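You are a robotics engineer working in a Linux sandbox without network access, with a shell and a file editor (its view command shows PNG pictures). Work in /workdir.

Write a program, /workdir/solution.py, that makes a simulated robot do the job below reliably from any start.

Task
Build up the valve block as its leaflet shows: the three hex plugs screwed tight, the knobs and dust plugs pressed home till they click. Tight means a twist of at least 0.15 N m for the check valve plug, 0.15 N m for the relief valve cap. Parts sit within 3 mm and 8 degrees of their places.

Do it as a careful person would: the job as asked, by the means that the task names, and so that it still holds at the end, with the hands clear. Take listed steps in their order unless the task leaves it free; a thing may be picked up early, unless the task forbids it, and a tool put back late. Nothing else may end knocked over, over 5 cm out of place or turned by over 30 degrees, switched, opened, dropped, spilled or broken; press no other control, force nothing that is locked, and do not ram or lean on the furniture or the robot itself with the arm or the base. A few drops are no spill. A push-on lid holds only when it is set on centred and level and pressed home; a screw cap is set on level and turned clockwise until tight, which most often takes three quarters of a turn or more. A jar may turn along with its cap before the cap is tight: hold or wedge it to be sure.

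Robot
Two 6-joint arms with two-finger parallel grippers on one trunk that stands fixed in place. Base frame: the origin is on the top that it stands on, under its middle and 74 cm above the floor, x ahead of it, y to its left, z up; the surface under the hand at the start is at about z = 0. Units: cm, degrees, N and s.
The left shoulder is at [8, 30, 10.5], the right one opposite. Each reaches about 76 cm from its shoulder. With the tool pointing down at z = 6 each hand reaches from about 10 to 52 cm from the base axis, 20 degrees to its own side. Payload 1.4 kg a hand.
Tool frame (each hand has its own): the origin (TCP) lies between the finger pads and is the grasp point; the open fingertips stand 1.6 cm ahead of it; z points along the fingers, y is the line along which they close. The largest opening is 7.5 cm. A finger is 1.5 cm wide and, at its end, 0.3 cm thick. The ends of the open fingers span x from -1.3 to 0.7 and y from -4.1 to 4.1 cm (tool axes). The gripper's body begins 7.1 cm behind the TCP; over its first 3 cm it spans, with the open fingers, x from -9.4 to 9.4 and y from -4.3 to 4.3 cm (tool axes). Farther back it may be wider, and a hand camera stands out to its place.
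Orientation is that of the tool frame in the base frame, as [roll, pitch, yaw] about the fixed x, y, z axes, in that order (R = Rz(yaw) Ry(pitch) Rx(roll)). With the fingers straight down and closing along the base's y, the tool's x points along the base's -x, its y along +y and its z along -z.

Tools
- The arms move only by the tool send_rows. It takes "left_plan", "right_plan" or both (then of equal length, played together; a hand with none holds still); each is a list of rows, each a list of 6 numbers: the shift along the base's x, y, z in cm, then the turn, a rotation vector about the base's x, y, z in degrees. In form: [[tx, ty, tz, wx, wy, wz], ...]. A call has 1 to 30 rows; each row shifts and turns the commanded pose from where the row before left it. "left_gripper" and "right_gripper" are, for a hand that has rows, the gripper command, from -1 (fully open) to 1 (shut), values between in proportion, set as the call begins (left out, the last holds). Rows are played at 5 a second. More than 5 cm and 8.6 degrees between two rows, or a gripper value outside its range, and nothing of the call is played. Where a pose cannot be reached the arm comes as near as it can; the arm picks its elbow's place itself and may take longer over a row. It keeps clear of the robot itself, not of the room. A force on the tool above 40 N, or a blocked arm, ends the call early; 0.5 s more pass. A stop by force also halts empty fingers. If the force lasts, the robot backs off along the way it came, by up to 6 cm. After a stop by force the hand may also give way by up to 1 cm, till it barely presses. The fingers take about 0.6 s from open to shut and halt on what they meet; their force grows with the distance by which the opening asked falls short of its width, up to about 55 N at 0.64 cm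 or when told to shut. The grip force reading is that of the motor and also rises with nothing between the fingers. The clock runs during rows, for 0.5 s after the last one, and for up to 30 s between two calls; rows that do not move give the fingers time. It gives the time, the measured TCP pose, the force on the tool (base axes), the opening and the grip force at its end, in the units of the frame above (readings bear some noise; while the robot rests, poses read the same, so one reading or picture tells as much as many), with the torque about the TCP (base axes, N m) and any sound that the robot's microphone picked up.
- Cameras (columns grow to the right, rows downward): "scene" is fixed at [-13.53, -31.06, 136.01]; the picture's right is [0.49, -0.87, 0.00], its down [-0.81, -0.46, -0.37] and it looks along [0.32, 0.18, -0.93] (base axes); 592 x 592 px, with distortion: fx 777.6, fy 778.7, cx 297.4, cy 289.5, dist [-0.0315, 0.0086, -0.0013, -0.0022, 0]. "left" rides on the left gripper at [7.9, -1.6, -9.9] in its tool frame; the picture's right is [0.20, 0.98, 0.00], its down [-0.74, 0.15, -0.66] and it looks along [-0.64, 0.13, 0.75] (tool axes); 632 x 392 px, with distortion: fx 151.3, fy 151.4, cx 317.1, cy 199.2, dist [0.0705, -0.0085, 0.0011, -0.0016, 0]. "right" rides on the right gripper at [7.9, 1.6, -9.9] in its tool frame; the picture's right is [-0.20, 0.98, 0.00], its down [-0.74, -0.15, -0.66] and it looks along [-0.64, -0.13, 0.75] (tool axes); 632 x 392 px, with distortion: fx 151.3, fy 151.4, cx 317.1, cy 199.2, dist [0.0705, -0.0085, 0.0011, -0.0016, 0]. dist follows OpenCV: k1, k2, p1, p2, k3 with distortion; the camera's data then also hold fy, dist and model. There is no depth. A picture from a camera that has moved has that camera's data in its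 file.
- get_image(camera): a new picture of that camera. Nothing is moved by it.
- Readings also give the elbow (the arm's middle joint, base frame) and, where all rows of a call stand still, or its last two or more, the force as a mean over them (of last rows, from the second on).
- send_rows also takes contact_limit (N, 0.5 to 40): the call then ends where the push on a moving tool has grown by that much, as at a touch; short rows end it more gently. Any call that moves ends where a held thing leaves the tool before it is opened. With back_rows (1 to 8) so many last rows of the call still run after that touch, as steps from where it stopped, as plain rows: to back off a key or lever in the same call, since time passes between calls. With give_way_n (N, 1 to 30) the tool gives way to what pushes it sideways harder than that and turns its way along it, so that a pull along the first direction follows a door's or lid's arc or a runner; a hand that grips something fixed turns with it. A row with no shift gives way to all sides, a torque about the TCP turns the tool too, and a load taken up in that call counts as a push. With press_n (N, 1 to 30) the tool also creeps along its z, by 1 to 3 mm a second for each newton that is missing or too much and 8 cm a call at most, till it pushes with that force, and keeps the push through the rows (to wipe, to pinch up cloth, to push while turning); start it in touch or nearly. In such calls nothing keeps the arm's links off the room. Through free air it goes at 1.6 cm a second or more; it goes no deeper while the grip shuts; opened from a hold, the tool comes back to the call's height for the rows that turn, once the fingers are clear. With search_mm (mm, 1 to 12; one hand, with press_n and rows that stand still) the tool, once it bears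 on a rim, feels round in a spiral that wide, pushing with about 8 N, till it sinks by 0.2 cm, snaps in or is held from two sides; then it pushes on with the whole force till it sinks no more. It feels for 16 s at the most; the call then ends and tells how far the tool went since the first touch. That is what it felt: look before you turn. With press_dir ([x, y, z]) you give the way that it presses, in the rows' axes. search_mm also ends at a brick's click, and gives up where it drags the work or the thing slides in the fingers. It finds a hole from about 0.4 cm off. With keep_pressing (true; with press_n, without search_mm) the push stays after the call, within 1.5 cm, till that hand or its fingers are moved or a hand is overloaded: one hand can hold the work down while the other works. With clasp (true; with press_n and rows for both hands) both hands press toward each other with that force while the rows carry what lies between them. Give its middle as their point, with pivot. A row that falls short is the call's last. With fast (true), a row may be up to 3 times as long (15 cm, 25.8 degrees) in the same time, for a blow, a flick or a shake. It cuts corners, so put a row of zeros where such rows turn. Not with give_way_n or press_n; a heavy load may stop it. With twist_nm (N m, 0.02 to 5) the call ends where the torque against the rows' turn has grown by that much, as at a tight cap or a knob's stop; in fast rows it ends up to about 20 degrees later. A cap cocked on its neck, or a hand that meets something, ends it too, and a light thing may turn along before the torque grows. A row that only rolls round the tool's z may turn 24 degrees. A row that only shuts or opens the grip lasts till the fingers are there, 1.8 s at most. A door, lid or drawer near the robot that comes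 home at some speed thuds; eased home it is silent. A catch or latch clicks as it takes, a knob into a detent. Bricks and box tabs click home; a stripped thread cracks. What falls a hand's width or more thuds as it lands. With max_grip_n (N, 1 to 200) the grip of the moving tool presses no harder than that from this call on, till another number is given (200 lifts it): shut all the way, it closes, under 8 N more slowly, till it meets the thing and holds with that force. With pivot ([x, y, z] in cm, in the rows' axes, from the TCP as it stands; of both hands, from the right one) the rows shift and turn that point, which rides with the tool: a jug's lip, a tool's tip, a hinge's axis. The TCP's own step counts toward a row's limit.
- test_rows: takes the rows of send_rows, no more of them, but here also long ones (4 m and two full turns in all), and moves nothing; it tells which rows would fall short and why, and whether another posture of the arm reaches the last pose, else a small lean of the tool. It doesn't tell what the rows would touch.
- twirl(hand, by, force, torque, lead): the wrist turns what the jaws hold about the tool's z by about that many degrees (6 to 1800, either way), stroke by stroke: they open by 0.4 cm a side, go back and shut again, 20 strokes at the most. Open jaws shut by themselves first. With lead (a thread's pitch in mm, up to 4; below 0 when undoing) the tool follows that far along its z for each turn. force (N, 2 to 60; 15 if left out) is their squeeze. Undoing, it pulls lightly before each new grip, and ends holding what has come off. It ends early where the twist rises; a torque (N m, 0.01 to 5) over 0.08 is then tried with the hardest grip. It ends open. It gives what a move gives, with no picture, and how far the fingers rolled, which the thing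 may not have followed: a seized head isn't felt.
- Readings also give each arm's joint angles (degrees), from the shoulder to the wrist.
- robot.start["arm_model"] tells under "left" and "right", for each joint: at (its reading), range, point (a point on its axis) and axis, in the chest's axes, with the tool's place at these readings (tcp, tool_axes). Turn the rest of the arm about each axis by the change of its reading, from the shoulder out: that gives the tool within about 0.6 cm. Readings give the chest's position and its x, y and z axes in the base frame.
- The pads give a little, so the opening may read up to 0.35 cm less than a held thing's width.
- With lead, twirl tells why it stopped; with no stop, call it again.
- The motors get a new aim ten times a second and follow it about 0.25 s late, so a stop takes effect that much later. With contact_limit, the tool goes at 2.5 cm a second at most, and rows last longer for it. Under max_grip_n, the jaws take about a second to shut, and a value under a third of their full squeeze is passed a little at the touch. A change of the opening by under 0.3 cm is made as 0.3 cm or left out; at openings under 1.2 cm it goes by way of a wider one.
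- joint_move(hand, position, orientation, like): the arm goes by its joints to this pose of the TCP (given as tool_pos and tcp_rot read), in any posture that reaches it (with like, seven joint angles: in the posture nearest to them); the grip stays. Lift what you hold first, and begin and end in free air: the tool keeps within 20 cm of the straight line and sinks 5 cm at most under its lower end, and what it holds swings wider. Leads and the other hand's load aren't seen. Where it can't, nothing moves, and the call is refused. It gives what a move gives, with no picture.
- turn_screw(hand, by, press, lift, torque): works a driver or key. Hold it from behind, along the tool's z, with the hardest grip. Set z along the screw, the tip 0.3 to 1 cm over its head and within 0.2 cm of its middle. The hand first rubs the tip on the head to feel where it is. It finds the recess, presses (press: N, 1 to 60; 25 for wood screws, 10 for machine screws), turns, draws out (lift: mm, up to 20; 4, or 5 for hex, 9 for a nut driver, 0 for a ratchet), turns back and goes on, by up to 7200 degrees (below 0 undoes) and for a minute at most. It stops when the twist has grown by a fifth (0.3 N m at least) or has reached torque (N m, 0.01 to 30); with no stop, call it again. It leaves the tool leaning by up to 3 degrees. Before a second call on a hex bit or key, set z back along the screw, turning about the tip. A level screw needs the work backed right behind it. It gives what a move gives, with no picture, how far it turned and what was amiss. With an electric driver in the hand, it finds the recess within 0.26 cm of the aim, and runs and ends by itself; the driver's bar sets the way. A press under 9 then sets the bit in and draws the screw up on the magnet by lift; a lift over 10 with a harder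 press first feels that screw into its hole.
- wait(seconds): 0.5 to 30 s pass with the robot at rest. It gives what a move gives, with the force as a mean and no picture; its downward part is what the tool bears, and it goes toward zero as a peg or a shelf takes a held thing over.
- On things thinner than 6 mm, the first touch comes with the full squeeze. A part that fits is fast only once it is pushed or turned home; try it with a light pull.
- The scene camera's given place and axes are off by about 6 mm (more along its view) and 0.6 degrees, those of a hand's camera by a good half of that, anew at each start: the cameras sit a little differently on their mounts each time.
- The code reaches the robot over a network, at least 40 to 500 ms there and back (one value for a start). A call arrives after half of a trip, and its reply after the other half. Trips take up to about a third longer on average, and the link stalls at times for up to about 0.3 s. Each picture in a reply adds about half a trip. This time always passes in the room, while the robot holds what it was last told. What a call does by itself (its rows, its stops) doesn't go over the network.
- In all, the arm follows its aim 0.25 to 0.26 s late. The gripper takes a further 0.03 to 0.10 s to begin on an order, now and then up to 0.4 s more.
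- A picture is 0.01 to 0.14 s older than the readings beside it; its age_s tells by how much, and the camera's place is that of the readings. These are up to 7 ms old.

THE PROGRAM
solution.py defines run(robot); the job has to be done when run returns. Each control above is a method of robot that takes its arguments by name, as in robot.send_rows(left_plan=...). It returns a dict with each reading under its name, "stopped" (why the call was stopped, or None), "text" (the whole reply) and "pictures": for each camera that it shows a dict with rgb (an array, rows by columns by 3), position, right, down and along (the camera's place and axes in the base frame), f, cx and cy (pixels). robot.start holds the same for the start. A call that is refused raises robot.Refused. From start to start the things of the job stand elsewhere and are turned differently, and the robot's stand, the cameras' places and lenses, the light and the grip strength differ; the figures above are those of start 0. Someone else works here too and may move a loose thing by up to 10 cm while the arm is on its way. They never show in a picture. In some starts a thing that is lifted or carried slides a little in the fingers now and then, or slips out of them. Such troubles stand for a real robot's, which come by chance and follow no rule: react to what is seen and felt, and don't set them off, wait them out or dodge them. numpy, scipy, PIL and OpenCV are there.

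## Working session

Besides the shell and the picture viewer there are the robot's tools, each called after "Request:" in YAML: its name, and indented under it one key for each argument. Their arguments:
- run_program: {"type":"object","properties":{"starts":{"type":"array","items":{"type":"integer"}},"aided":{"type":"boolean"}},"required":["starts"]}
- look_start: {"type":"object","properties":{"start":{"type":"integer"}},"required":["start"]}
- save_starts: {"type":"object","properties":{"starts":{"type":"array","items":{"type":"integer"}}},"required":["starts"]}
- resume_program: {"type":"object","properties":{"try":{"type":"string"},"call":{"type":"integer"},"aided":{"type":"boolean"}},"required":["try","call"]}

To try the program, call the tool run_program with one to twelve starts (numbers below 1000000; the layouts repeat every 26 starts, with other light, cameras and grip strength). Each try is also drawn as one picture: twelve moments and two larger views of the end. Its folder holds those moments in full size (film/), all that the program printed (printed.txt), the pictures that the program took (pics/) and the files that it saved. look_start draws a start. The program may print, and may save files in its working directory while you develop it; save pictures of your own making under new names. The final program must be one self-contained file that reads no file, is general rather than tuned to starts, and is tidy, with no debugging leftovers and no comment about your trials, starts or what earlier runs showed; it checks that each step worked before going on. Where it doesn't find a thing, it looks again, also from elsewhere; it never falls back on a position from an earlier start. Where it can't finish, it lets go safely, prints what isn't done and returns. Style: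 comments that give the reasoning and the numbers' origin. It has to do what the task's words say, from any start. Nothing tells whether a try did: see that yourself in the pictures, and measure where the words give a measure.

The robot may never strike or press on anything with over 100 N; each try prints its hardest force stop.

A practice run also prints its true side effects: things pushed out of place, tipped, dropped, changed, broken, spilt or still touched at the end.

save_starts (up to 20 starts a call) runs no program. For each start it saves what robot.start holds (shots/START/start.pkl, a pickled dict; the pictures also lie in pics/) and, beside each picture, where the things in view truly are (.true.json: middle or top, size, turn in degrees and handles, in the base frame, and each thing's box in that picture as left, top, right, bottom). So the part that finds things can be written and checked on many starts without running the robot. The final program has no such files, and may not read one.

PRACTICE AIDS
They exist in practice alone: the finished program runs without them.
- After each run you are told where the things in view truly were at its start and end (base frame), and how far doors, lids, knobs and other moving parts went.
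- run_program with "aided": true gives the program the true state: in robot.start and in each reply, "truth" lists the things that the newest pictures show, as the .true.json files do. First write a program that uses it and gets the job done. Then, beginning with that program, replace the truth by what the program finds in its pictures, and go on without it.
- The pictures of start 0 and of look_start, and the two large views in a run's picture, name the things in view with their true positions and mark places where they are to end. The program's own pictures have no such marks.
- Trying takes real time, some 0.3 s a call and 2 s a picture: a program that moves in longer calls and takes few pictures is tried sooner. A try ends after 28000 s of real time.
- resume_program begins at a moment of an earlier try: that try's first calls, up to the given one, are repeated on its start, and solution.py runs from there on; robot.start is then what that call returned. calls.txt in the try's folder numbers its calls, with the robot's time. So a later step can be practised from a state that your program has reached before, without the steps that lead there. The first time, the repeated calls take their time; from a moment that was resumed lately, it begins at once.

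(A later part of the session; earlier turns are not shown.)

```bash
cd /workdir && cat src/80_job.py
```

```text
# ---------------------------------------------------------------------------------------------
# The job
# ---------------------------------------------------------------------------------------------


class Seat:
    """Where a part goes. Heights are those of the part's lower end over the block's top.

    A part that misses its hole stops at the rim, one that is commanded to the aim and gets
    below enough is in, and rest is where it ends up. Readings of a touch are 0.2 cm too deep.
    """

    def __init__(self, block, kind, bore, rim, aim, enough, rest):
        self.block, self.kind, self.bore = block, kind, bore
        self.rim, self.aim, self.enough, self.rest = rim, aim, enough, rest
        self.drops = rest < -2  # the part falls down its bore once it is let go
        self.filled = self.done = False

    def point(self, height):
        return self.block.point(self.bore) + height * UP

    def part(self, height=None):
        height = self.rest if height is None else height
        return Part(self.kind, self.point(height + self.kind.length / 2))


# The leaflet's steps 2 to 9: part, bores, and the heights rim, aim, enough and rest.
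LEAFLET = [
    (POPPET, [RELIEF_BORE], -0.5, -1.2, -0.8, -5.9),
    (BALL, CHECK_BORES, -0.2, -0.55, -0.2, -4.95),
    (RELIEF_SPRING, [RELIEF_BORE], -SEAT, -1.6, -1.1, -4.05),
    (CHECK_SPRING, CHECK_BORES, -SEAT, -1.45, -1.05, -3.4),
    (RELIEF_RING, [RELIEF_BORE], 0.2, 0.2, 0.8, -0.42),
    (CHECK_RING, CHECK_BORES, 0.2, 0.2, 0.8, -0.42),
    (RELIEF_CAP, [RELIEF_BORE], 0.05, -1.2, -0.55, -1.3),
    (CHECK_PLUG, CHECK_BORES, 0.05, -1.2, -0.55, -1.3),
    (RETURN_SPRING, SPOOL_BORES, 0.0, -1.1, -0.7, -5.9),
    (SPOOL, SPOOL_BORES, 0.0, -3.2, -0.7, -3.65),
    (KNOB, SPOOL_BORES, 4.05, 3.1, 3.45, 2.85),
    (DUST_PLUGS["red"], [PORTS["red"]], 0.0, -1.0, -0.6, -1.0),
    (DUST_PLUGS["blue"], [PORTS["blue"]], 0.0, -1.0, -0.6, -1.0)]
SCREWED = (RELIEF_CAP, CHECK_PLUG)
CLICKED = (KNOB, *DUST_PLUGS.values())
# The depth and the radius of the opening through which each coloured part drops.
MOUTHS = {POPPET: (SEAT, 1.24), RELIEF_SPRING: (SEAT, 1.24), CHECK_SPRING: (SEAT, 1.04),
          RETURN_SPRING: (0.0, 0.81)}

# Where to try when a part misses its hole, along the tool's x and y. Holes take a part from
# about 0.15 cm off, and the pads tell its y better than the camera tells its x.
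HOPS = [(0, 0), (0.2, 0), (-0.2, 0), (0, 0.18), (0, -0.18), (0.4, 0), (-0.4, 0),
        (0.2, 0.2), (-0.2, -0.2), (0.2, -0.2), (-0.2, 0.2)]


class Job(Handler):
    """Builds the parts in, one seat after the other."""

    def __init__(self, robot):
        super().__init__(robot)
        self.seats = []

    def hover(self, arm, seat):
        """Holds the part over its seat; gives the tool's axes."""
        axes, joints = self.put_poses(arm, arm.load, seat, 2.0)
        i = self.first_reachable(arm, joints, range(len(joints)))
        if i is None:
            raise Trouble(f"the {seat.kind.name} cannot be brought to its seat in this grip")
        self.travel(arm, joints[i, 1], rest=1)
        arm.slide(seat.point(max(seat.rim, 0) + 1.2) - axes[i] @ arm.load.at(0), axes[i],
                  speed=5.0, rest=4)
        view = self.align(arm, arm.load.posed(*arm.pose()).at(0))
        if seat.kind.colour != "steel":  # it may have slid in the fingers on the way
            found = self.finder.in_hand(arm, view, 0.85)
            if found.match > 0.45 and norm(found.centre - arm.load.centre) > 0.25:
                arm.load = found
        return axes[i]

    def lower(self, arm, seat):
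        """Lowers the held part into its hole, trying round about where it meets the rim."""
        axes, end = self.hover(arm, seat), arm.load.at(0)
        side = unit(axes[:, 1] * [1, 1, 0])

        def pose(height, hop):
            return seat.point(height) - axes @ end + np.array(hop) @ [np.cross(side, UP), side]

        depth = max(seat.aim, seat.rim - 1.2)
        for hop in HOPS:
            arm.slide(pose(seat.rim + 0.6, hop), axes, speed=4.0, rest=2, free=False)
            arm.slide(pose(seat.rim + 0.25, hop), axes, speed=3.0, rest=3)
            arm.settle(pose(seat.rim + 0.25, hop), axes, 0.05, end, 0.2)
            arm.slide(pose(depth, hop), axes, speed=2.5, rest=3, free=False)
            lag = self.height(arm) - depth
            if lag > 0.25 and arm.force[2] < 3.5:  # the joints stick; nothing is in the way
                arm.slide(pose(depth - lag + 0.1, hop), axes, speed=2.5, rest=3, free=False)
            # What is to drop down its bore must hang free, or it has only slid in the fingers.
            if self.height(arm) < seat.enough and not (seat.drops and arm.force[2] > 4.5):
                if seat.aim < depth - 0.1:
                    arm.slide(pose(seat.aim, hop), axes, speed=3.0, rest=3, free=False)
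                return
        raise Trouble(f"the {seat.kind.name} does not go in")

    @staticmethod
    def height(arm):
        return arm.load.posed(*arm.pose()).at(0)[2] - TOP

    def over(self, point, headings, opening):
        """The arm and the heading, of these, with which the fingers reach a point on the block."""
        options = []
        for arm in self.able:
            joints, gaps = self.usable(arm, np.tile(point + 0.2 * UP, (len(headings), 1)),
                                       aimed(headings), opening, self.room.fitted, 2.3)
            costs = awkward(joints[:, 0]) + np.arange(len(headings)) / 8 + 0.7 * arm.folded
            i = self.first_reachable(arm, joints, [i for i in costs.argsort() if gaps[i] > 0])
            if i is not None:
                options.append((costs[i], arm, headings[i], joints[i, 1]))
        if not options:
            raise Trouble("no hand reaches that place on the block")
        _, arm, heading, joints = min(options, key=lambda option: option[0])
        self.travel(arm, joints, opening)
        return arm, aimed(heading)

    def ring_offset(self, arm, seat):
        """How far off its seat an O-ring seems to lie, if the hand's camera shows it at all."""
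        view, home, ring = self.fitted_view(self.snap(arm)), seat.part(), seat.part()
        for starts in (np.zeros((1, 3)), 2.2 * circle(8)):
            if not ring.seen:
                ring = max((self.finder.locate([view], Part(seat.kind, home.centre + start), 1.3)
                            for start in starts), key=lambda part: part.gain)
                ring = self.finder.locate([view], self.finder.locate([view], ring), 0.3)
        return [ring.centre - home.centre] if ring.seen else []

    def centre_ring(self, arm, seat):
        """Tells whether an O-ring lies flat in its seat; one that rides on the rim is wiped in.

        Such a ring is raised and off to one side. From one side the two may cancel, so it is
        looked at from two. Then the fingers shut just over the block's top, along the line on
        which it is off, till they are as far apart as it is wide, and it drops in.
        """
        width, middle = 2 * seat.kind.radius, seat.point(TIP + 0.2)
        for _ in range(7):
            offsets = self.ring_offset(arm, seat)
            behind = np.degrees(np.arctan2(*arm.pose()[1][1::-1, 0]))
            arm, _ = self.over(middle, behind + np.array([0, 30, -30, 60, -60, 90, -90]), WIDE)
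            offsets += self.ring_offset(arm, seat)
            if not offsets:
                return False
            if norm(offsets).max() < 0.2:  # a seated one measures up to 0.15 cm off
                return True
            way, far = unit(np.mean(offsets, 0)), norm(offsets).max()
            point = middle + way * max(far - 1.4, 0)
            heading = np.degrees(np.arctan2(way[1], way[0])) + np.array(
                [side + swing for swing in (0, 15, -15, 30, -30) for side in (90, -90)])
            arm, axes = self.over(point, heading, min(width + 2 * far + 0.9, WIDE))
            self.align(arm, point)
            arm.slide(point + 0.4 * UP, axes, speed=5.0, rest=3)
            arm.settle(point, axes, 0.06, height=0.1)
            arm.shut(14, width - 0.1)
            self.release(arm, width + 0.6)
        raise Trouble(f"the {seat.kind.name} does not lie flat")

    def press_home(self, arm, seat):
        """Presses in steps till the click; push fits here take up to about 25 N."""
        joints = arm.joints
        for force in (8, 14, 20, 26, 31, 35):
            arm.push(joints, force)
            if "snap" in arm.heard:
                break
        arm.follow([joints], speed=6.0, free=False)
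        if "snap" not in arm.heard:
            raise Trouble(f"the {seat.kind.name} did not click")

    def tighten(self, seat):
        """Screws a plug in by strokes of whole flats; tells whether it was there to be turned."""
        kind, options = seat.kind, []
        opening, angles = 2 * kind.radius + 0.6, np.arange(-180, 181, 10)
        point = seat.point(0.85 + TIP + 0.15)  # the fingertips just over the flange
        for arm in self.able:
            outward = np.degrees(np.arctan2(*(point - arm.base)[1::-1]))
            joints, gaps = self.usable(arm, np.tile(point, (len(angles), 1)), aimed(outward + angles),
                                       opening, self.room.fitted[-1:], 1.8)
            for first, flats in product(range(len(angles)), (1, 2, 3)):
                span = slice(first, first + 6 * flats + 1)
                if first + 6 * flats < len(angles) and gaps[span].min() > 0.1:
                    options.append((awkward(joints[span, 0]).max() - 2 * flats
                                    + 0.5 * arm.folded,
                                    arm, outward + angles[span][::-1], joints[span][::-1]))
        options.sort(key=lambda option: option[0])
        for _, arm, headings, joints in options[:30]:
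            if arm.can_reach([joints[0, 1], *joints[::2, 0]]):
                break
        else:
            raise Trouble(f"the {kind.name} cannot be turned")
        self.travel(arm, joints[0, 1], opening)
        self.align(arm, point)
        turned = 0
        while turned < 2000:
            arm.slide(point, aimed(headings[0]), speed=5.0, rest=3)
            arm.settle(point, aimed(headings[0]), 0.12, height=0.15)
            if norm(arm.miss(point, aimed(headings[0]), TIP * UP)[0]) > 0.45:
                raise Trouble(f"something keeps the fingers from the {kind.name}'s head")
            arm.shut(20)
            if arm.width < 0.5 * kind.width:
                self.release(arm, opening)
                return False
            if arm.reply["stopped"] or not kind.width - 0.5 < arm.width < kind.width + 0.3:
                raise Trouble(f"the fingers do not hold the {kind.name}'s head")
            for heading in headings[3::3]:
                turned += 30
                free = arm.slide(point - 0.15 * UP, aimed(heading), speed=8.0, rest=2, free=False,
                                 twist_nm=0.3)
                if (not free or abs(self.twist(arm)) > 0.22) and self.is_tight(arm):
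                    self.release(arm, opening)
                    return True
            arm.let_go(opening)
            for heading in headings[::-6][1:-1]:
                arm.slide(point, aimed(heading), speed=15.0, rest=0)
        raise Trouble(f"the {kind.name} does not get tight")

    @staticmethod
    def twist(arm):
        return arm.reply[arm.hand + "_torque"][2]

    def is_tight(self, arm):
        """Turns on gently. The wrist's friction is about 0.1 N m of what the torque reads."""
        point, axes = arm.pose()
        for angle in range(2, 21, 2):
            arm.slide(point, turn(-angle * UP) @ axes, speed=8.0, rest=3, free=False)
            if self.twist(arm) > 0.36:
                return True
        return False

    def book(self, seat, filled):
        """Notes that a seat has got its part, or has not after all."""
        seat.filled = filled
        self.room.fitted = [seat.part() for seat in self.seats if seat.filled]
        self.finder.loose[seat.kind] += -1 if filled else 1
        self.finder.share_out()

    def place(self, seat):
        """Brings a part to its seat, and lets go of it once it is in."""
        arm = self.fetch(seat)
        arm.heard = ""
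        try:
            self.lower(arm, seat)
            if seat.kind in CLICKED:
                self.press_home(arm, seat)
        except Trouble:
            if seat.kind is KNOB and arm.load is not None:
                # Its hole is somewhere underneath, and will show when it is turned over.
                arm.load.tip(-arm.load.axis)
            raise
        self.book(seat, True)
        self.release(arm, rise=4.0 if seat.kind is SPOOL else 2.5)
        return arm

    def has_dropped(self, arm, seat):
        """Whether a coloured part has gone down its bore; one that has not is loose again."""
        view, (depth, radius) = self.fitted_view(self.snap(arm)), MOUTHS[seat.kind]
        if not self.finder.sticks_out(view, seat.kind, seat.point(-depth), radius):
            return True
        stuck = self.finder.locate([view], seat.part(seat.aim), 0.6)
        stuck.perched = True
        lying = self.finder.identify([view], stuck.centre, TOP, [seat.kind]).get(seat.kind, stuck)
        part = max(stuck, lying, key=lambda part: part.gain)
        if part.match > 0.35:
            self.finder.finds.append({seat.kind: part})
        return part.match <= 0.35

    def is_in(self, seat, arm):
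        """Sees a part home that has been let go. The others were felt or heard going in."""
        if seat.kind in SCREWED:
            return self.tighten(seat)
        if seat.kind not in (*RINGS, *MOUTHS):
            return True
        arm = arm or self.over(seat.point(TIP + 0.2), HEADINGS[::3], WIDE)[0]
        return self.centre_ring(arm, seat) if seat.kind in RINGS else self.has_dropped(arm, seat)

    def fit(self, seat):
        """Builds one part in. After a trouble it goes on from where it was."""
        if not self.is_in(seat, None if seat.filled else self.place(seat)):
            self.book(seat, False)
            self.search(seat.kind, seat.point(0))
            raise Trouble(f"the {seat.kind.name} is not in its seat")
        seat.done = True

    def recover(self, seat, trouble):
        """Gets both hands empty and clear, and looks for a part that has fallen."""
        for arm in self.able:
            if arm.load is not None and isinstance(trouble, Dropped):
                place, missing = arm.load.posed(*arm.pose()).centre, self.finder.missing(seat.kind)
                self.release(arm, arm.held_width + 0.7, 1.5)
                self.search(seat.kind, place)
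                # What fell right over its bore and is nowhere else has gone into it.
                if (0 < missing == self.finder.missing(seat.kind) and seat.kind not in CLICKED
                        and norm((place - seat.point(0))[:2]) < 1.5):
                    self.book(seat, True)
            elif arm.load is not None:
                arm.rise(2.5)
                arm.correct(-arm.local)
                self.set_down(arm, seat)
            elif not arm.folded:
                self.release(arm, arm.width + 0.5)

    def persist(self, seat):
        """Tries a step till it is done, with a fresh look at everything after every third try."""
        trouble, self.failures = None, []
        for attempt in range(10):
            try:
                if trouble is not None:
                    self.recover(seat, trouble)
                if attempt % 3 == 0 and attempt and not seat.filled:
                    self.take_stock()
                return self.fit(seat)
            except Trouble as new:
                trouble = new
        raise trouble

    def prepare(self):
        self.bearings()
        self.take_stock(self.views)
        self.seats = [Seat(self.block, kind, bore, *heights)
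                      for kind, bores, *heights in LEAFLET for bore in bores]

    def build(self):
        for seat in self.seats:
            if not seat.done:
                self.persist(seat)

    def stand_back(self):
        """Lets go of what is held, on the bench if that can be done, and folds both arms away."""
        for arm in self.arms:
            if arm.load is not None:
                with suppress(Trouble):
                    self.set_down(arm, next(seat for seat in self.seats if not seat.done))
            if arm.load is not None:
                with suppress(Trouble):
                    arm.feel(0.5, 8.0)
                self.release(arm)
        for arm in sorted(self.arms, key=lambda arm: arm.folded) * 2:
            with suppress(Trouble):
                self.travel(arm, arm.home)


def run(robot):
    job = Job(robot)
    try:
        job.prepare()
        job.build()
        print("The valve block is built up.")
    except Trouble as trouble:
        left = [seat.kind.name for seat in job.seats if not seat.done]
        print(f"Stopped, as {trouble}. Not built in: {', '.join(left) or 'any part'}.")
    finally:
        job.stand_back()
```

```bash
cd /workdir && cat src/55_find.py src/40_parts.py
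```

```text
# ---------------------------------------------------------------------------------------------
# Finding the trays, the leaflet and the loose parts
# ---------------------------------------------------------------------------------------------

GREYS = ("steel", "black", "rubber")
SPOOL_HOLE = np.array([8.7, 0.0, 0.0])  # in a tray's frame
PEGS = [np.array([x, y, 0.0]) for x in (-8.7, 2.9) for y in (6.2, -6.2)]


def alike(first, second):
    """Whether two colours can be taken for each other."""
    return first == second or {first, second} <= set(GREYS)


def best_of(find):
    return max(find.values(), key=lambda part: part.gain)


def bench_tint(views, block):
    """The bare bench's hue in one camera's views, taken before and behind the block."""
    spots = block.point([[x, y, -TOP] for x in (-15, -13, -11, 10, 12, 14) for y in range(-14, 15, 2)])
    samples = []
    for view in views:
        pixels = view.pixel(spots[view.holds(spots)])
        samples.append(lookup(log_colours(view.rgb), pixels[lookup(view.hidden, pixels) == 0]))
    return np.median(np.vstack(samples), axis=0)[:2]


class Plan:
    """A colour map of all views, laid on a level plane and seen from above."""

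    STEP = 0.4

    def __init__(self, room, views, colour, height):
        self.corner = np.array([4.0, room.block.origin[1] - 50])
        x, y = np.meshgrid(np.arange(0, 58, self.STEP), np.arange(0, 120, self.STEP))
        points = np.stack([x + self.corner[0], y + self.corner[1], np.full(x.shape, height)], -1)
        total, self.weight = np.zeros(x.shape), np.zeros(x.shape)
        for view in views:
            way = points - view.eye
            pixels = view.pixel(points)
            seen = view.holds(points) & (lookup(view.hidden, pixels) == 0) & ~meets_box(
                view.eye, unit(way), norm(way), room.block.origin * [1, 1, 0], room.block.axes,
                np.r_[BLOCK_HALF, TOP] + 0.3)
            weight = seen * (way[..., 2] * 400 / norm(way) ** 3) ** 2
            total += weight * lookup(colour_map(view, colour), pixels)
            self.weight += weight
        self.values = total / (self.weight + 1e-9)

    def best_fit(self, points, signs, low, high, headings):
        """The place and heading at which the map is high at some points and low at the others."""
        signed = np.where(self.weight > 0.003, self.values - 0.5, 0).astype(np.float32)
        first, last = ((np.array(end) - self.corner) / self.STEP for end in (low, high))
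        best = (-np.inf,)
        for heading in headings:
            cells = np.round((points @ turn([0, 0, heading]).T)[:, :2] / self.STEP).astype(int)
            half = np.abs(cells).max(0)
            kernel = np.zeros(2 * half[::-1] + 1, np.float32)
            np.add.at(kernel, tuple((cells + half).T[::-1]), signs)
            score = cv2.filter2D(signed, -1, kernel, borderType=cv2.BORDER_CONSTANT)
            score = score[int(first[1]):int(last[1]), int(first[0]):int(last[0])]
            cell = np.array(np.unravel_index(score.argmax(), score.shape)[::-1]) + first.astype(int)
            best = max(best, (score.max() / len(points), *(cell * self.STEP + self.corner), heading))
        return best[1:]


def tray_outline(half):
    outline = Outline()
    for side in (0, 1):
        normal, along = np.eye(3)[side], np.eye(3)[1 - side]
        run = np.linspace(-1, 1, 30)[:, None] * (half[1 - side] - 0.6) * along + TRAY_TOP * UP
        for sign in (-1, 1):
            outline.add(run + sign * half[side] * normal, along, sign * normal, "wood")
    return outline


def fit_tray(views, half, place):
    """A tray as a box, its edges fitted to all views from a rough place (x, y, heading)."""
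    outline, place = tray_outline(half), np.array(place, float)

    def posed(trial):
        return outline.posed(np.r_[trial[:2], 0], turn([0, 0, trial[2]]))

    for reach in (6, 3, 2):
        now, edges = posed(place), []
        for view in views:
            found, normal, contrast = now.search(view, reach)
            use = (view.holds(now.points) & (lookup(view.hidden, found) == 0) & (contrast > 0.06)
                   & (norm(now.points - view.eye) < 36))
            if use.any():
                edges.append((view, use, found[use], normal[use]))

        def misfit(trial):
            points = posed(trial).points
            return np.concatenate([(trial - place) * 0.3] + [
                ((view.pixel(points[use]) - found) * normal).sum(1)
                for view, use, found, normal in edges])

        place = least_squares(misfit, place, loss="cauchy", f_scale=reach / 3).x
    return np.r_[place[:2], 0], turn([0, 0, place[2]]), half


def find_furniture(room, views):
    """Puts the three trays and the two leaflets into the room."""
    y = room.block.origin[1]
    wood, trays = Plan(room, views, "wood", TRAY_TOP), []
    for half, low, high in ((TRAY_HALF, 15, 36), (TRAY_HALF, -40, -15), (KIT_HALF, 46, 62)):
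        outline = tray_outline(half)
        gaps = np.array([-2.0, -1.2, -0.4, 0.4, 1.2, 2.0])
        points = outline.points + gaps[:, None, None] * outline.outward
        place = wood.best_fit(points.reshape(-1, 3), np.repeat(-np.sign(gaps), len(outline.points)),
                              (18, y + low), (44, y + high), np.arange(-24, 25, 2))
        trays.append(fit_tray(views, half, place))
    room.trays, (middle, axes, half) = trays[:2], trays[2]
    # The other kit's parts are low along its near side, with tall shafts farther off.
    room.kit = [trays[2], (middle, axes, np.r_[half[:2] - 0.7, 4.0]),
                (middle + axes @ [0, 7, 0], axes, np.array([half[0], 6.0, 10.5]))]
    gaps = np.array([-2.0, -1.2, -0.4, 0.4, 1.2, 2.0])
    foot = np.array([[gap, side, 0] for gap in gaps for side in np.linspace(-20.5, 20.5, 60)])
    place = Plan(room, views, "pale", 0.0).best_fit(foot, np.sign(foot[:, 0]), (38, y - 14),
                                                    (58, y + 14), np.arange(-16, 17, 1))
    room.leaflets = [room.board(*place, 22.0), room.board(middle[0] + 15, middle[1] + 22, 0, 26.0)]
    room.surveyed = True


class Finder:
    """Keeps the room's list of loose parts true to the pictures.

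    A find is a spot where something lies, with the best reading of it for each kind it may be.
    """

    def __init__(self, room):
        self.room = room
        self.finds = []
        self.loose = {kind: kind.count for kind in KINDS}
        self.blanks = []  # spots at which the fingers have got nothing
        self.emptied = []  # spots from which a perched part has been taken

    def blanks_at(self, part):
        return sum(norm(part.centre - spot) < 1.5 for spot in self.blanks)

    def share_out(self):
        """Gives the kinds that are still loose to the finds that they fit best."""
        slots = [kind for kind, count in self.loose.items() for _ in range(count)]
        worth = np.array([[find[kind].gain * find[kind].match if kind in find else 0
                           for kind in slots] for find in self.finds])
        worth = worth.reshape(len(self.finds), len(slots))
        for row, find in zip(worth, self.finds):
            row *= 0.5 ** self.blanks_at(best_of(find))
        self.room.parts = [self.finds[i][slots[j]] for i, j
                           in zip(*linear_sum_assignment(worth, maximize=True)) if worth[i, j] > 0]

    def patches(self, views, centre, level, colour, half, most=3, skip=None):
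        """Cuts of the views that show a place best, with what cannot be told there blanked."""
        grey = colour in GREYS and level < TOP - 0.5
        probes = centre + np.vstack([np.zeros(3), 0.7 * circle(6)])
        worth = []
        for view in views:
            way = centre - view.eye
            if norm(way) < 40 and view.holds(centre, 3):
                clear = 1 - self.room.unclear(view, probes, level, grey).mean()
                if clear > 0.5:
                    worth.append((clear / norm(way), view))
        patches = []
        for _, view in sorted(worth, key=lambda pair: -pair[0])[:most]:
            patch = Patch(view, centre, half, 0.12)
            coarse = self.room.unclear(view, patch.points[::2, ::2], level, grey)
            patch.known *= 1 - cv2.resize(coarse.astype(np.float32), patch.known.shape)
            for part in self.room.parts + self.room.tall():
                way = part.centre - view.eye
                near = norm(np.cross(unit(way), patch.ray)) * patch.range < half + part.kind.length
                if part is not skip and near and (alike(part.kind.colour, colour)
                                                  or norm(way) < patch.range):
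                    patch.hide(part)
            patches.append(patch)
        return patches

    def identify(self, views, spot, level, kinds, skip=None):
        """For each of these kinds that may lie at a spot, the pose that fits the views best."""
        half = max(np.hypot(kind.length / 2, kind.radius) for kind in kinds) + 0.6
        patches = self.patches(views, np.r_[spot[:2], level + 1.1], level, kinds[0].colour, half,
                               skip=skip)
        find, shifts = {}, square(1.0, 0.1)
        # Parts mostly stand upright, so in far views any other pose has to fit clearly better.
        handicap = 0.98 if sum(patch.range < 21 for patch in patches) > 2 else 0.93

        def ranked(kind, axes, patches):
            parts = [best_place(patches, Part(kind, np.r_[spot[:2], level + kind.depth(axis)], axis),
                                shifts) for axis in axes]
            return sorted(parts, key=lambda part: -part.gain * (part.axis[2] > 0.99 or handicap))

        for kind in kinds if patches else ():
            likely = [part.axis for part in ranked(kind, kind.resting_axes(), patches[:2])[:6]]
            part, *rivals = ranked(kind, likely + [UP] * (0 in kind.rests), patches)
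            if abs(part.axis[2]) < 0.99:
                part = ranked(kind, turn(np.outer(range(-15, 16, 5), UP)) @ part.axis, patches)[0]
            part.doubtful = any(rival.gain > 0.87 * part.gain for rival in rivals
                                if abs(rival.axis[2] - part.axis[2]) > 0.1)
            find[kind] = part
        best = max([part.gain for part in find.values()], default=0)
        return {kind: part for kind, part in find.items()
                if part.gain > 0.6 * best and part.match > 0.2}

    def locate(self, views, part, reach=1.0, most=3):
        """A part whose height and axis are known, at the level shift that fits the views best."""
        half = np.hypot(part.kind.length / 2, part.kind.radius) + 0.3
        patches = self.patches(views, part.centre, self.room.level(part.centre), part.kind.colour,
                               half, most, part)
        if not patches:
            return Part(part.kind, part.centre, part.axis)
        return best_place(patches, part, square(reach, reach / 15))

    def shows(self, view, part):
        """Whether nothing keeps a view from showing a part that lies there."""
        return bool(self.patches([view], part.centre, self.room.level(part.centre),
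                                 part.kind.colour, 0.0, skip=part))

    def missing(self, kind):
        """How many loose parts of a kind have not been found."""
        return self.loose[kind] - sum(part.kind is kind for part in self.room.parts)

    def forget(self, part):
        self.finds = [find for find in self.finds if part not in find.values()]
        self.share_out()

    def find_hole(self, knob, views):
        """Tips a knob to where a view shows its hole, the only mark on it; tells if one does.

        The hole is darker than the flat round it by over 0.65, other spots by 0.35 at most.
        """
        level, options = self.room.level(knob.centre), [(0.48, None)]
        aside = square(0.9, 0.05)[:, :2]
        aside = aside[norm(aside) < 0.92]
        for patch in self.patches(views, knob.centre, level, "black", 2.0, 4, knob):
            middle = best_place([patch], knob, square(0.8, 0.1)).at(KNOB.waist)
            light = log_colours(patch.cut(patch.view.rgb))[..., 2]
            ways = aside @ patch.plane - np.sqrt(1 - norm(aside) ** 2)[:, None] * patch.ray
            first = unit(np.cross(ways, patch.plane[0]))
            spokes = circle(8)[:, :2] @ np.stack([first, np.cross(ways, first)], 1)
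            hole, flat = (sample(light, patch.project(middle + KNOB.waist * ways[:, None] + radius
                                                      * spokes)) for radius in (0.2, 0.68))
            depth = np.sort(flat, 1)[:, :3].mean(1) - hole.mean(1)
            if patch.range < 28:
                options.append((depth.max(), -ways[depth.argmax()]))
        axis = max(options, key=lambda option: option[0])[1]
        if axis is not None:
            knob.tip(axis)
            if not knob.perched:
                knob.centre[2], knob.perched = level + KNOB.depth(axis), True
        return axis is not None

    def recheck(self, part, views):
        """What fresh views make of a known part: the part anew, or None where it is gone.

        It is placed as the first view shows it. One view alone can only put it in doubt.
        """
        old = next(find for find in self.finds if part in find.values())
        level, known = self.room.level(part.centre), views + part.views
        if part.perched:
            found = self.locate(views, part)
            found.perched = True
            find = {part.kind: found} if found.seen else {}
        else:
            kinds = [kind for kind in self.wanted() if alike(kind.colour, part.kind.colour)]
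            kinds = list(dict.fromkeys([part.kind] + kinds))
            find = self.identify(views, part.centre, level, kinds, part)
            if find and norm((best_of(find).centre - part.centre)[:2]) < 0.8 and part.views:
                find = self.identify(known, part.centre, level, kinds, part)
            else:
                known = views
        # A spool mirrors its tray so well that only the fingers can tell that it is gone.
        hidden = part.kind is SPOOL and part.perched and self.blanks_at(part) < 2
        if not find and (len(views) == 1 or hidden):
            part.doubtful = True
            return part
        self.finds = [other for other in self.finds if other is not old] + [find] * bool(find)
        self.share_out()
        for fresh in find.values():
            if fresh in self.room.parts:
                if fresh.kind is KNOB:
                    fresh.doubtful = not self.find_hole(fresh, known)
                found = self.locate(views[:1], fresh, 0.6)
                fresh.centre = found.centre if found.seen else fresh.centre
                return fresh
        return None

    def in_hand(self, arm, view, reach=0.7):
        """The held part as the hand's own camera shows it; the pads leave it little freedom."""
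        held, kind = arm.load, arm.load.kind
        patch = Patch(arm.in_tool(view), held.centre, np.hypot(kind.length / 2, kind.radius), 0.08)
< truncated lines 291-418 >
...as one, as what is below that goes into the block.
    faint is the share of its silhouette that may fail to show its colour, and least the match
    with a picture from which it counts as seen where it is expected.
    """

    def __init__(self, name, colour, count, pieces, rests, waist, hem=None, hole=(),
                 reversible=False, faint=0.5, least=0.1, squeeze=30, width=None):
        self.name, self.colour, self.count = name, colour, count
        self.pieces = [np.array(piece, float) for piece in pieces]
        self.rings = np.vstack(self.pieces)
        self.hole = np.array(hole, float)
        self.length, self.radius = self.rings.max(0)
        self.rests, self.reversible, self.faint, self.least = rests, reversible, faint, least
        self.waist, self.hem, self.squeeze = waist, hem, squeeze
        self.width = width or 2 * max(np.interp(waist, *piece.T, left=0, right=0)
                                      for piece in self.pieces)

    def depth(self, axis):
        """How far the part reaches below its middle when its axis points that way."""
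        rise = np.asarray(axis)[..., 2:]
        return ((self.length / 2 - self.rings[:, 0]) * rise
                + self.rings[:, 1] * np.sqrt(np.maximum(1 - rise ** 2, 0))).max(-1)

    def resting_axes(self):
        axes = []
        for tilt in np.radians(self.rests):
            count = 1 if np.sin(tilt) < 0.01 else 12
            around = circle(count)[:6 if self.reversible else None]
            axes += list(np.sin(tilt) * around + np.cos(tilt) * UP)
        return axes


BALL = Kind("steel ball", "steel", 2, [arc(0.95, 0.95, -90, 90)], (0,), 0.95, faint=0.35)
POPPET = Kind("relief poppet", "yellow", 1, [[(0, 0.55), (0.6, 1.15), (1.8, 1.15)]],
              (0, 46, 90, 180), 1.2, 0.95)
CHECK_SPRING = Kind("check spring", "yellow", 2, hem=1.3, **coil(0.9, 2.0))
RELIEF_SPRING = Kind("relief spring", "red", 1, hem=1.5, **coil(1.1, 2.7))
CHECK_RING = Kind("check valve o-ring", "rubber", 2, **torus(1.65))
RELIEF_RING = Kind("relief valve o-ring", "green", 1, **torus(1.85))
CHECK_PLUG = Kind("check valve plug", "steel", 2, stack((1.3, 0.95), (1.5, 1.8), (2.7, 1.45)),
                  (0, 55, 109, 180), 2.1, 1.75, faint=0.4)
RELIEF_CAP = Kind("relief valve cap", "yellow", 1, stack((1.3, 1.15), (1.5, 2.0), (3.2, 1.65)),
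                  (0, 55, 103, 180), 2.4, 1.95)
RETURN_SPRING = Kind("return spring", "blue", 2, hem=1.15, **coil(0.7, 2.2))
SPOOL = Kind("valve spool", "steel", 2,
             stack((1.1, 0.78), (1.7, 0.45), (2.6, 0.78), (3.2, 0.45), (4.2, 0.78), (4.8, 0.45),
                   (6.55, 0.78), (7.7, 0.36)), (90,), 5.5, 4.6, faint=0.3, least=0.06)
KNOB = Kind("spool knob", "black", 2, [arc(1.4, 1.1, -52, 90)], (0,), 1.1, squeeze=50)
DUST_PLUGS = {
    colour: Kind(f"{colour} dust plug", colour, 1, stack((1.0, 0.72), (1.2, 1.2), (2.3, 0.84)),
                 (0, 64, 108, 180), 1.8, 1.45, squeeze=40)
    for colour in PORTS}
KINDS = [BALL, POPPET, CHECK_SPRING, RELIEF_SPRING, CHECK_RING, RELIEF_RING, CHECK_PLUG, RELIEF_CAP,
         RETURN_SPRING, SPOOL, KNOB, *DUST_PLUGS.values()]
RINGS = (CHECK_RING, RELIEF_RING)


def across(axis):
    """Two unit vectors square to an axis and to each other."""
    first = unit(np.cross(axis, [1.0, 0, 0] if abs(axis[0]) < 0.8 else [0, 1.0, 0]))
    return np.array([first, np.cross(axis, first)])


def tilt_of(axis):
    return np.degrees(np.arccos(np.clip(np.asarray(axis)[..., 2], -1, 1)))


class Part:
    """A part by its middle and its axis, in the base frame or, while held, in the tool frame."""

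    ROUND = circle(20)[:, :2]

    def __init__(self, kind, centre, axis=UP):
        self.kind = kind
        self.centre, self.axis = np.array(centre, float), unit(np.array(axis, float))
        # What the pictures said of it: the views, its score in them and the share of a full one.
        self.views, self.gain, self.match = [], 0.0, 0.0
        self.doubtful = False  # another pose would fit them nearly as well
        self.perched = False  # in a hole or on a peg, which fixes its height and its axis

    @property
    def seen(self):
        return self.match > self.kind.least

    def at(self, height):
        """The point of its axis at that height above its lower end."""
        return self.centre + (np.asarray(height)[..., None] - self.kind.length / 2) * self.axis

    @property
    def foot(self):
        """The height of its lowest point."""
        return self.centre[2] - self.kind.depth(self.axis)

    def points(self, rings):
        spokes = self.ROUND @ across(self.axis)
        return self.at(rings[:, 0])[:, None] + rings[:, 1, None, None] * spokes

    def posed(self, origin, axes):
        return Part(self.kind, origin + axes @ self.centre, axes @ self.axis)

    def seen_from(self, origin, axes):
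        return self.posed(-axes.T @ origin, axes.T)

    def tip(self, axis):
        """Turns it about its waist."""
        self.centre = self.at(self.kind.waist) + (self.kind.length / 2 - self.kind.waist) * axis
        self.axis = axis

    def rods(self):
        return [(self.at((piece[0, 0] + piece[-1, 0]) / 2), self.axis, piece[:, 1].max(),
                 (piece[-1, 0] - piece[0, 0]) / 2) for piece in self.kind.pieces]

    def balls(self):
        radius = min(self.kind.radius, self.kind.length / 2)
        heights = np.linspace(radius, self.kind.length - radius, 2 + int(self.kind.length / 2))
        centres = self.at(heights)
        if self.kind in RINGS:
            centres = self.points(np.array([[radius, self.kind.radius - radius]]))[0, ::2]
        return np.c_[centres, np.full(len(centres), radius)]


def grown(image, size):
    return cv2.dilate(image, cv2.getStructuringElement(cv2.MORPH_ELLIPSE, (size, size)))


def log_colours(rgb):
    """Red over green, green over blue, and brightness, as logarithms."""
    red, green, blue = cv2.split(np.log(cv2.GaussianBlur(np.float32(rgb), (0, 0), 0.6) + 6))
    return cv2.merge([red - green, green - blue, green])


def surroundings(image):
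    """The median over some 50 pixels of an image with values from 0 to 5.6."""
    coarse = cv2.resize(image * 45, None, fx=0.25, fy=0.25, interpolation=cv2.INTER_AREA)
    median = cv2.medianBlur(np.clip(coarse + 0.5, 0, 255).astype(np.uint8), 13)
    return cv2.resize(median.astype(np.float32), image.shape[::-1]) / 45


def colour_map(view, colour):
    """How surely each pixel has that colour, from 0 to 1.

    Hues count from the bench's brown in the same camera, which takes out the colour cast.
    Against that brown, wood is 0.1 yellower and anything grey has 0.45 less of both ratios.
    """
    if "maps" not in view.cache:
        warm, sunny, light = cv2.split(log_colours(view.rgb) - np.float32([*view.arm.tint, 0]))

        def trimmed(hue, excess):
            """A blurred edge lies where a channel's excess, not its ratio, is down to half."""
            excess = np.maximum(excess, 0) * np.exp(light)
            return grown(hue, 5) * ramp(excess / (grown(excess, 5) + 1), 0.2, 0.6)

        yellow = trimmed(ramp(sunny - 0.8 * warm, 0.25, 0.55) * ramp(warm, -0.35, -0.2),
                         0.9 - np.exp(-sunny))
        maps = dict(red=trimmed(ramp(warm, 0.2, 0.5), np.exp(warm) - 1.05),
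                    blue=trimmed(ramp(-sunny, 0.4, 0.65), np.exp(-sunny) - 1),
                    green=trimmed(np.minimum(ramp(-warm, 0.1, 0.35), ramp(sunny, -0.05, 0.1))
                                  * (1 - yellow), 1 - np.exp(warm)), yellow=yellow)
        # The fringe of a blue or green part passes through grey.
        plain = 1 - grown(np.maximum(maps["blue"], maps["green"]), 7)
        pale = -warm - sunny
        sheen = np.clip(surroundings(pale + 2) - 2, -0.05, 0.14)
        grey = ramp(pale - 0.8 * sheen, 0.06, 0.28) * plain
        lighter = light - surroundings(light)
        dark = ramp(-lighter, 0.3, 0.8) * plain * ramp(pale, -0.3, -0.05)
        groove = cv2.morphologyEx(light, cv2.MORPH_BLACKHAT, np.ones((9, 9), np.uint8))
        maps.update(black=np.maximum(grey * (1 - ramp(lighter, 0.1, 0.5)), dark),
                    rubber=np.maximum(ramp(groove, 0.15, 0.5) * plain * ramp(pale, -0.3, -0.1), dark),
                    steel=grey * ramp(lighter, -0.8, -0.4),
                    pale=ramp(pale, 0.08, 0.25), wood=ramp(sunny, -0.02, 0.12))
        view.cache["maps"] = {name: np.uint8(255 * values) for name, values in maps.items()}
    return view.cache["maps"][colour] / np.float32(255)


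def slopes(image):
    """Squared slopes of an image, over all its channels: with the angle doubled, and in size."""
    x, y = (np.atleast_3d(cv2.Sobel(image, cv2.CV_32F, *way, scale=1 / 8))
            for way in ((1, 0), (0, 1)))
    return (x * x - y * y).sum(2), 2 * (x * y).sum(2), (x * x + y * y).sum(2)


class Patch:
    """A small, straight-on, undistorted cut of a view round a point, to hold parts against.

    A part scores by its colour inside its silhouette and by edges along its outlines.
    """

    SLACK = 11  # cells by which a part is shifted about
    BAND = 0.5  # a cm of outline counts as much as this many square cm of colour

    def __init__(self, view, centre, half, step):
        self.view, self.step = view, step
        self.range = norm(centre - view.eye)
        self.ray = (centre - view.eye) / self.range
        self.plane = across(self.ray)
        self.half = int(half / step) + self.SLACK
        grid = np.arange(-self.half, self.half + 1) * step
        self.points = centre + np.stack(np.meshgrid(grid, grid), -1) @ self.plane
        self.pixels = view.pixel(self.points).astype(np.float32)
        self.known = view.holds(self.points, 1).astype(np.float32)
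        self.evidence = {}

    def cut(self, image):
        return cv2.remap(image, self.pixels, None, cv2.INTER_LINEAR,
                         borderMode=cv2.BORDER_REPLICATE)

    def project(self, points):
        way = points - self.view.eye
        scale = self.range / self.step / (way @ self.ray)
        return (way @ self.plane.T) * scale[..., None] + self.half

    def canvas(self):
        """A blank sheet three times as fine as the patch."""
        return np.zeros(3 * np.array(self.known.shape), np.uint8)

    def corners(self, points):
        """Points on a canvas, as OpenCV takes them."""
        return np.round((self.project(points) * 3 + 1) * 16).astype(np.int32)

    def paint(self, canvas, points, shade):
        hull = cv2.convexHull(self.corners(points).reshape(-1, 2))
        return cv2.fillConvexPoly(canvas, hull, shade, cv2.LINE_8, 4)

    def shrunk(self, canvas):
        return cv2.resize(canvas, self.known.shape, interpolation=cv2.INTER_AREA) / np.float32(100)

    def drawing(self, part):
        """A part with its sides at 1 and the end faces that show at 2."""
        kind, canvas = part.kind, self.canvas()
        order = 1 if part.axis @ self.ray < 0 else -1
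        for piece in kind.pieces[::order]:
            points = part.points(piece)[::order]
            self.paint(canvas, points, 100)
            if len(piece) < 5:  # the other pieces are rounded
                self.paint(canvas, points[-1], 200)
        if len(kind.hole):
            points = part.points(kind.hole)[::order]
            self.paint(canvas, points[-1], 100)
            canvas *= np.maximum.reduce([self.paint(np.ones_like(canvas), ring, 0)
                                         for ring in points])
        return self.shrunk(canvas)

    def gleam(self, part):
        """Where polished steel looks grey as it mirrors the room above, and not the brown bench."""
        canvas = self.canvas()
        for piece in part.kind.pieces[::1 if part.axis @ self.ray < 0 else -1]:
            points = part.points(np.vstack([piece[0] * [1, 0], piece, piece[-1] * [1, 0]]))
            beside = np.roll(points, -1, 1)
            facets = np.stack([points[:-1], beside[:-1], beside[1:], points[1:]], 2).reshape(-1, 4, 3)
            normals = unit(np.cross(facets[:, 2] - facets[:, 0], facets[:, 3] - facets[:, 1]))
            facing = normals @ self.ray
            lit = (facing < 0) & ((self.ray - 2 * facing[:, None] * normals) @ self.view.up > 0.1)
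            self.paint(canvas, points, 0)
            for facet in self.corners(facets[lit]):
                cv2.fillConvexPoly(canvas, facet, 100, cv2.LINE_8, 4)
        return self.shrunk(canvas)

    def hide(self, part):
        self.known *= 1 - grown(np.minimum(self.drawing(part), 1), 5)

    def clues(self, kind):
        """What each cell adds if it is inside the part, or on an outline that runs either way."""
        if "edges" not in self.evidence:
            along, slant, size = slopes(log_colours(self.cut(self.view.rgb)))
            scale = grown(size, 5) + (0.35 * self.step) ** 2
            sure = 1 - grown(1 - self.known, 3)
            self.evidence["edges"] = [along / scale * sure, slant / scale * sure, -0.15 * sure]
        if kind not in self.evidence:
            share = (self.cut(colour_map(self.view, kind.colour)) - kind.faint) * self.known
            self.evidence[kind] = cv2.merge([share] + self.evidence["edges"]) * self.step ** 2
        return self.evidence[kind]

    def scores(self, part):
        """The part's score at each shift by whole cells, and the most that it could score."""
        kind = part.kind
        drawing = self.drawing(part)
        coloured = self.gleam(part) if kind.colour == "steel" else drawing
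        along, slant, size = slopes(cv2.GaussianBlur(drawing, (0, 0), 0.5))
        weight = self.BAND / self.step * np.minimum(np.sqrt(size), 0.4) / (size + 1e-6)
        shape = cv2.merge([np.minimum(coloured, 1), along * weight, slant * weight, size * weight])
        inner = slice(self.SLACK, -self.SLACK)
        most = (shape * self.known[..., None]).sum((0, 1)) @ [1 - kind.faint, 0, 0, 0.5]
        return (cv2.matchTemplate(self.clues(kind), shape[inner, inner], cv2.TM_CCORR),
                most * self.step ** 2)


def best_place(patches, part, shifts):
    """The part, moved by that one of the shifts at which it scores best in all patches."""
    total, most = np.zeros(len(shifts)), 1e-3
    for patch in patches:
        scores, full = patch.scores(part)
        if len(patches) > 1:  # views from far apart agree only to about 0.2 cm
            scores = (scores + 2 * grown(scores, 5)) / 3
        moves = patch.project(part.centre + shifts) - patch.project(part.centre) + patch.SLACK
        total += map_coordinates(scores, moves.T[::-1], order=3, mode="nearest")
        most += full
    found = Part(part.kind, part.centre + shifts[total.argmax()], part.axis)
    found.views = [patch.view for patch in patches]
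    found.gain, found.match = total.max() / len(patches), total.max() / most
    return found


def square(half, step):
    """Level shifts that fill a square."""
    steps = np.arange(-half, half + step / 2, step)
    return np.array([[x, y, 0] for x in steps for y in steps])
```

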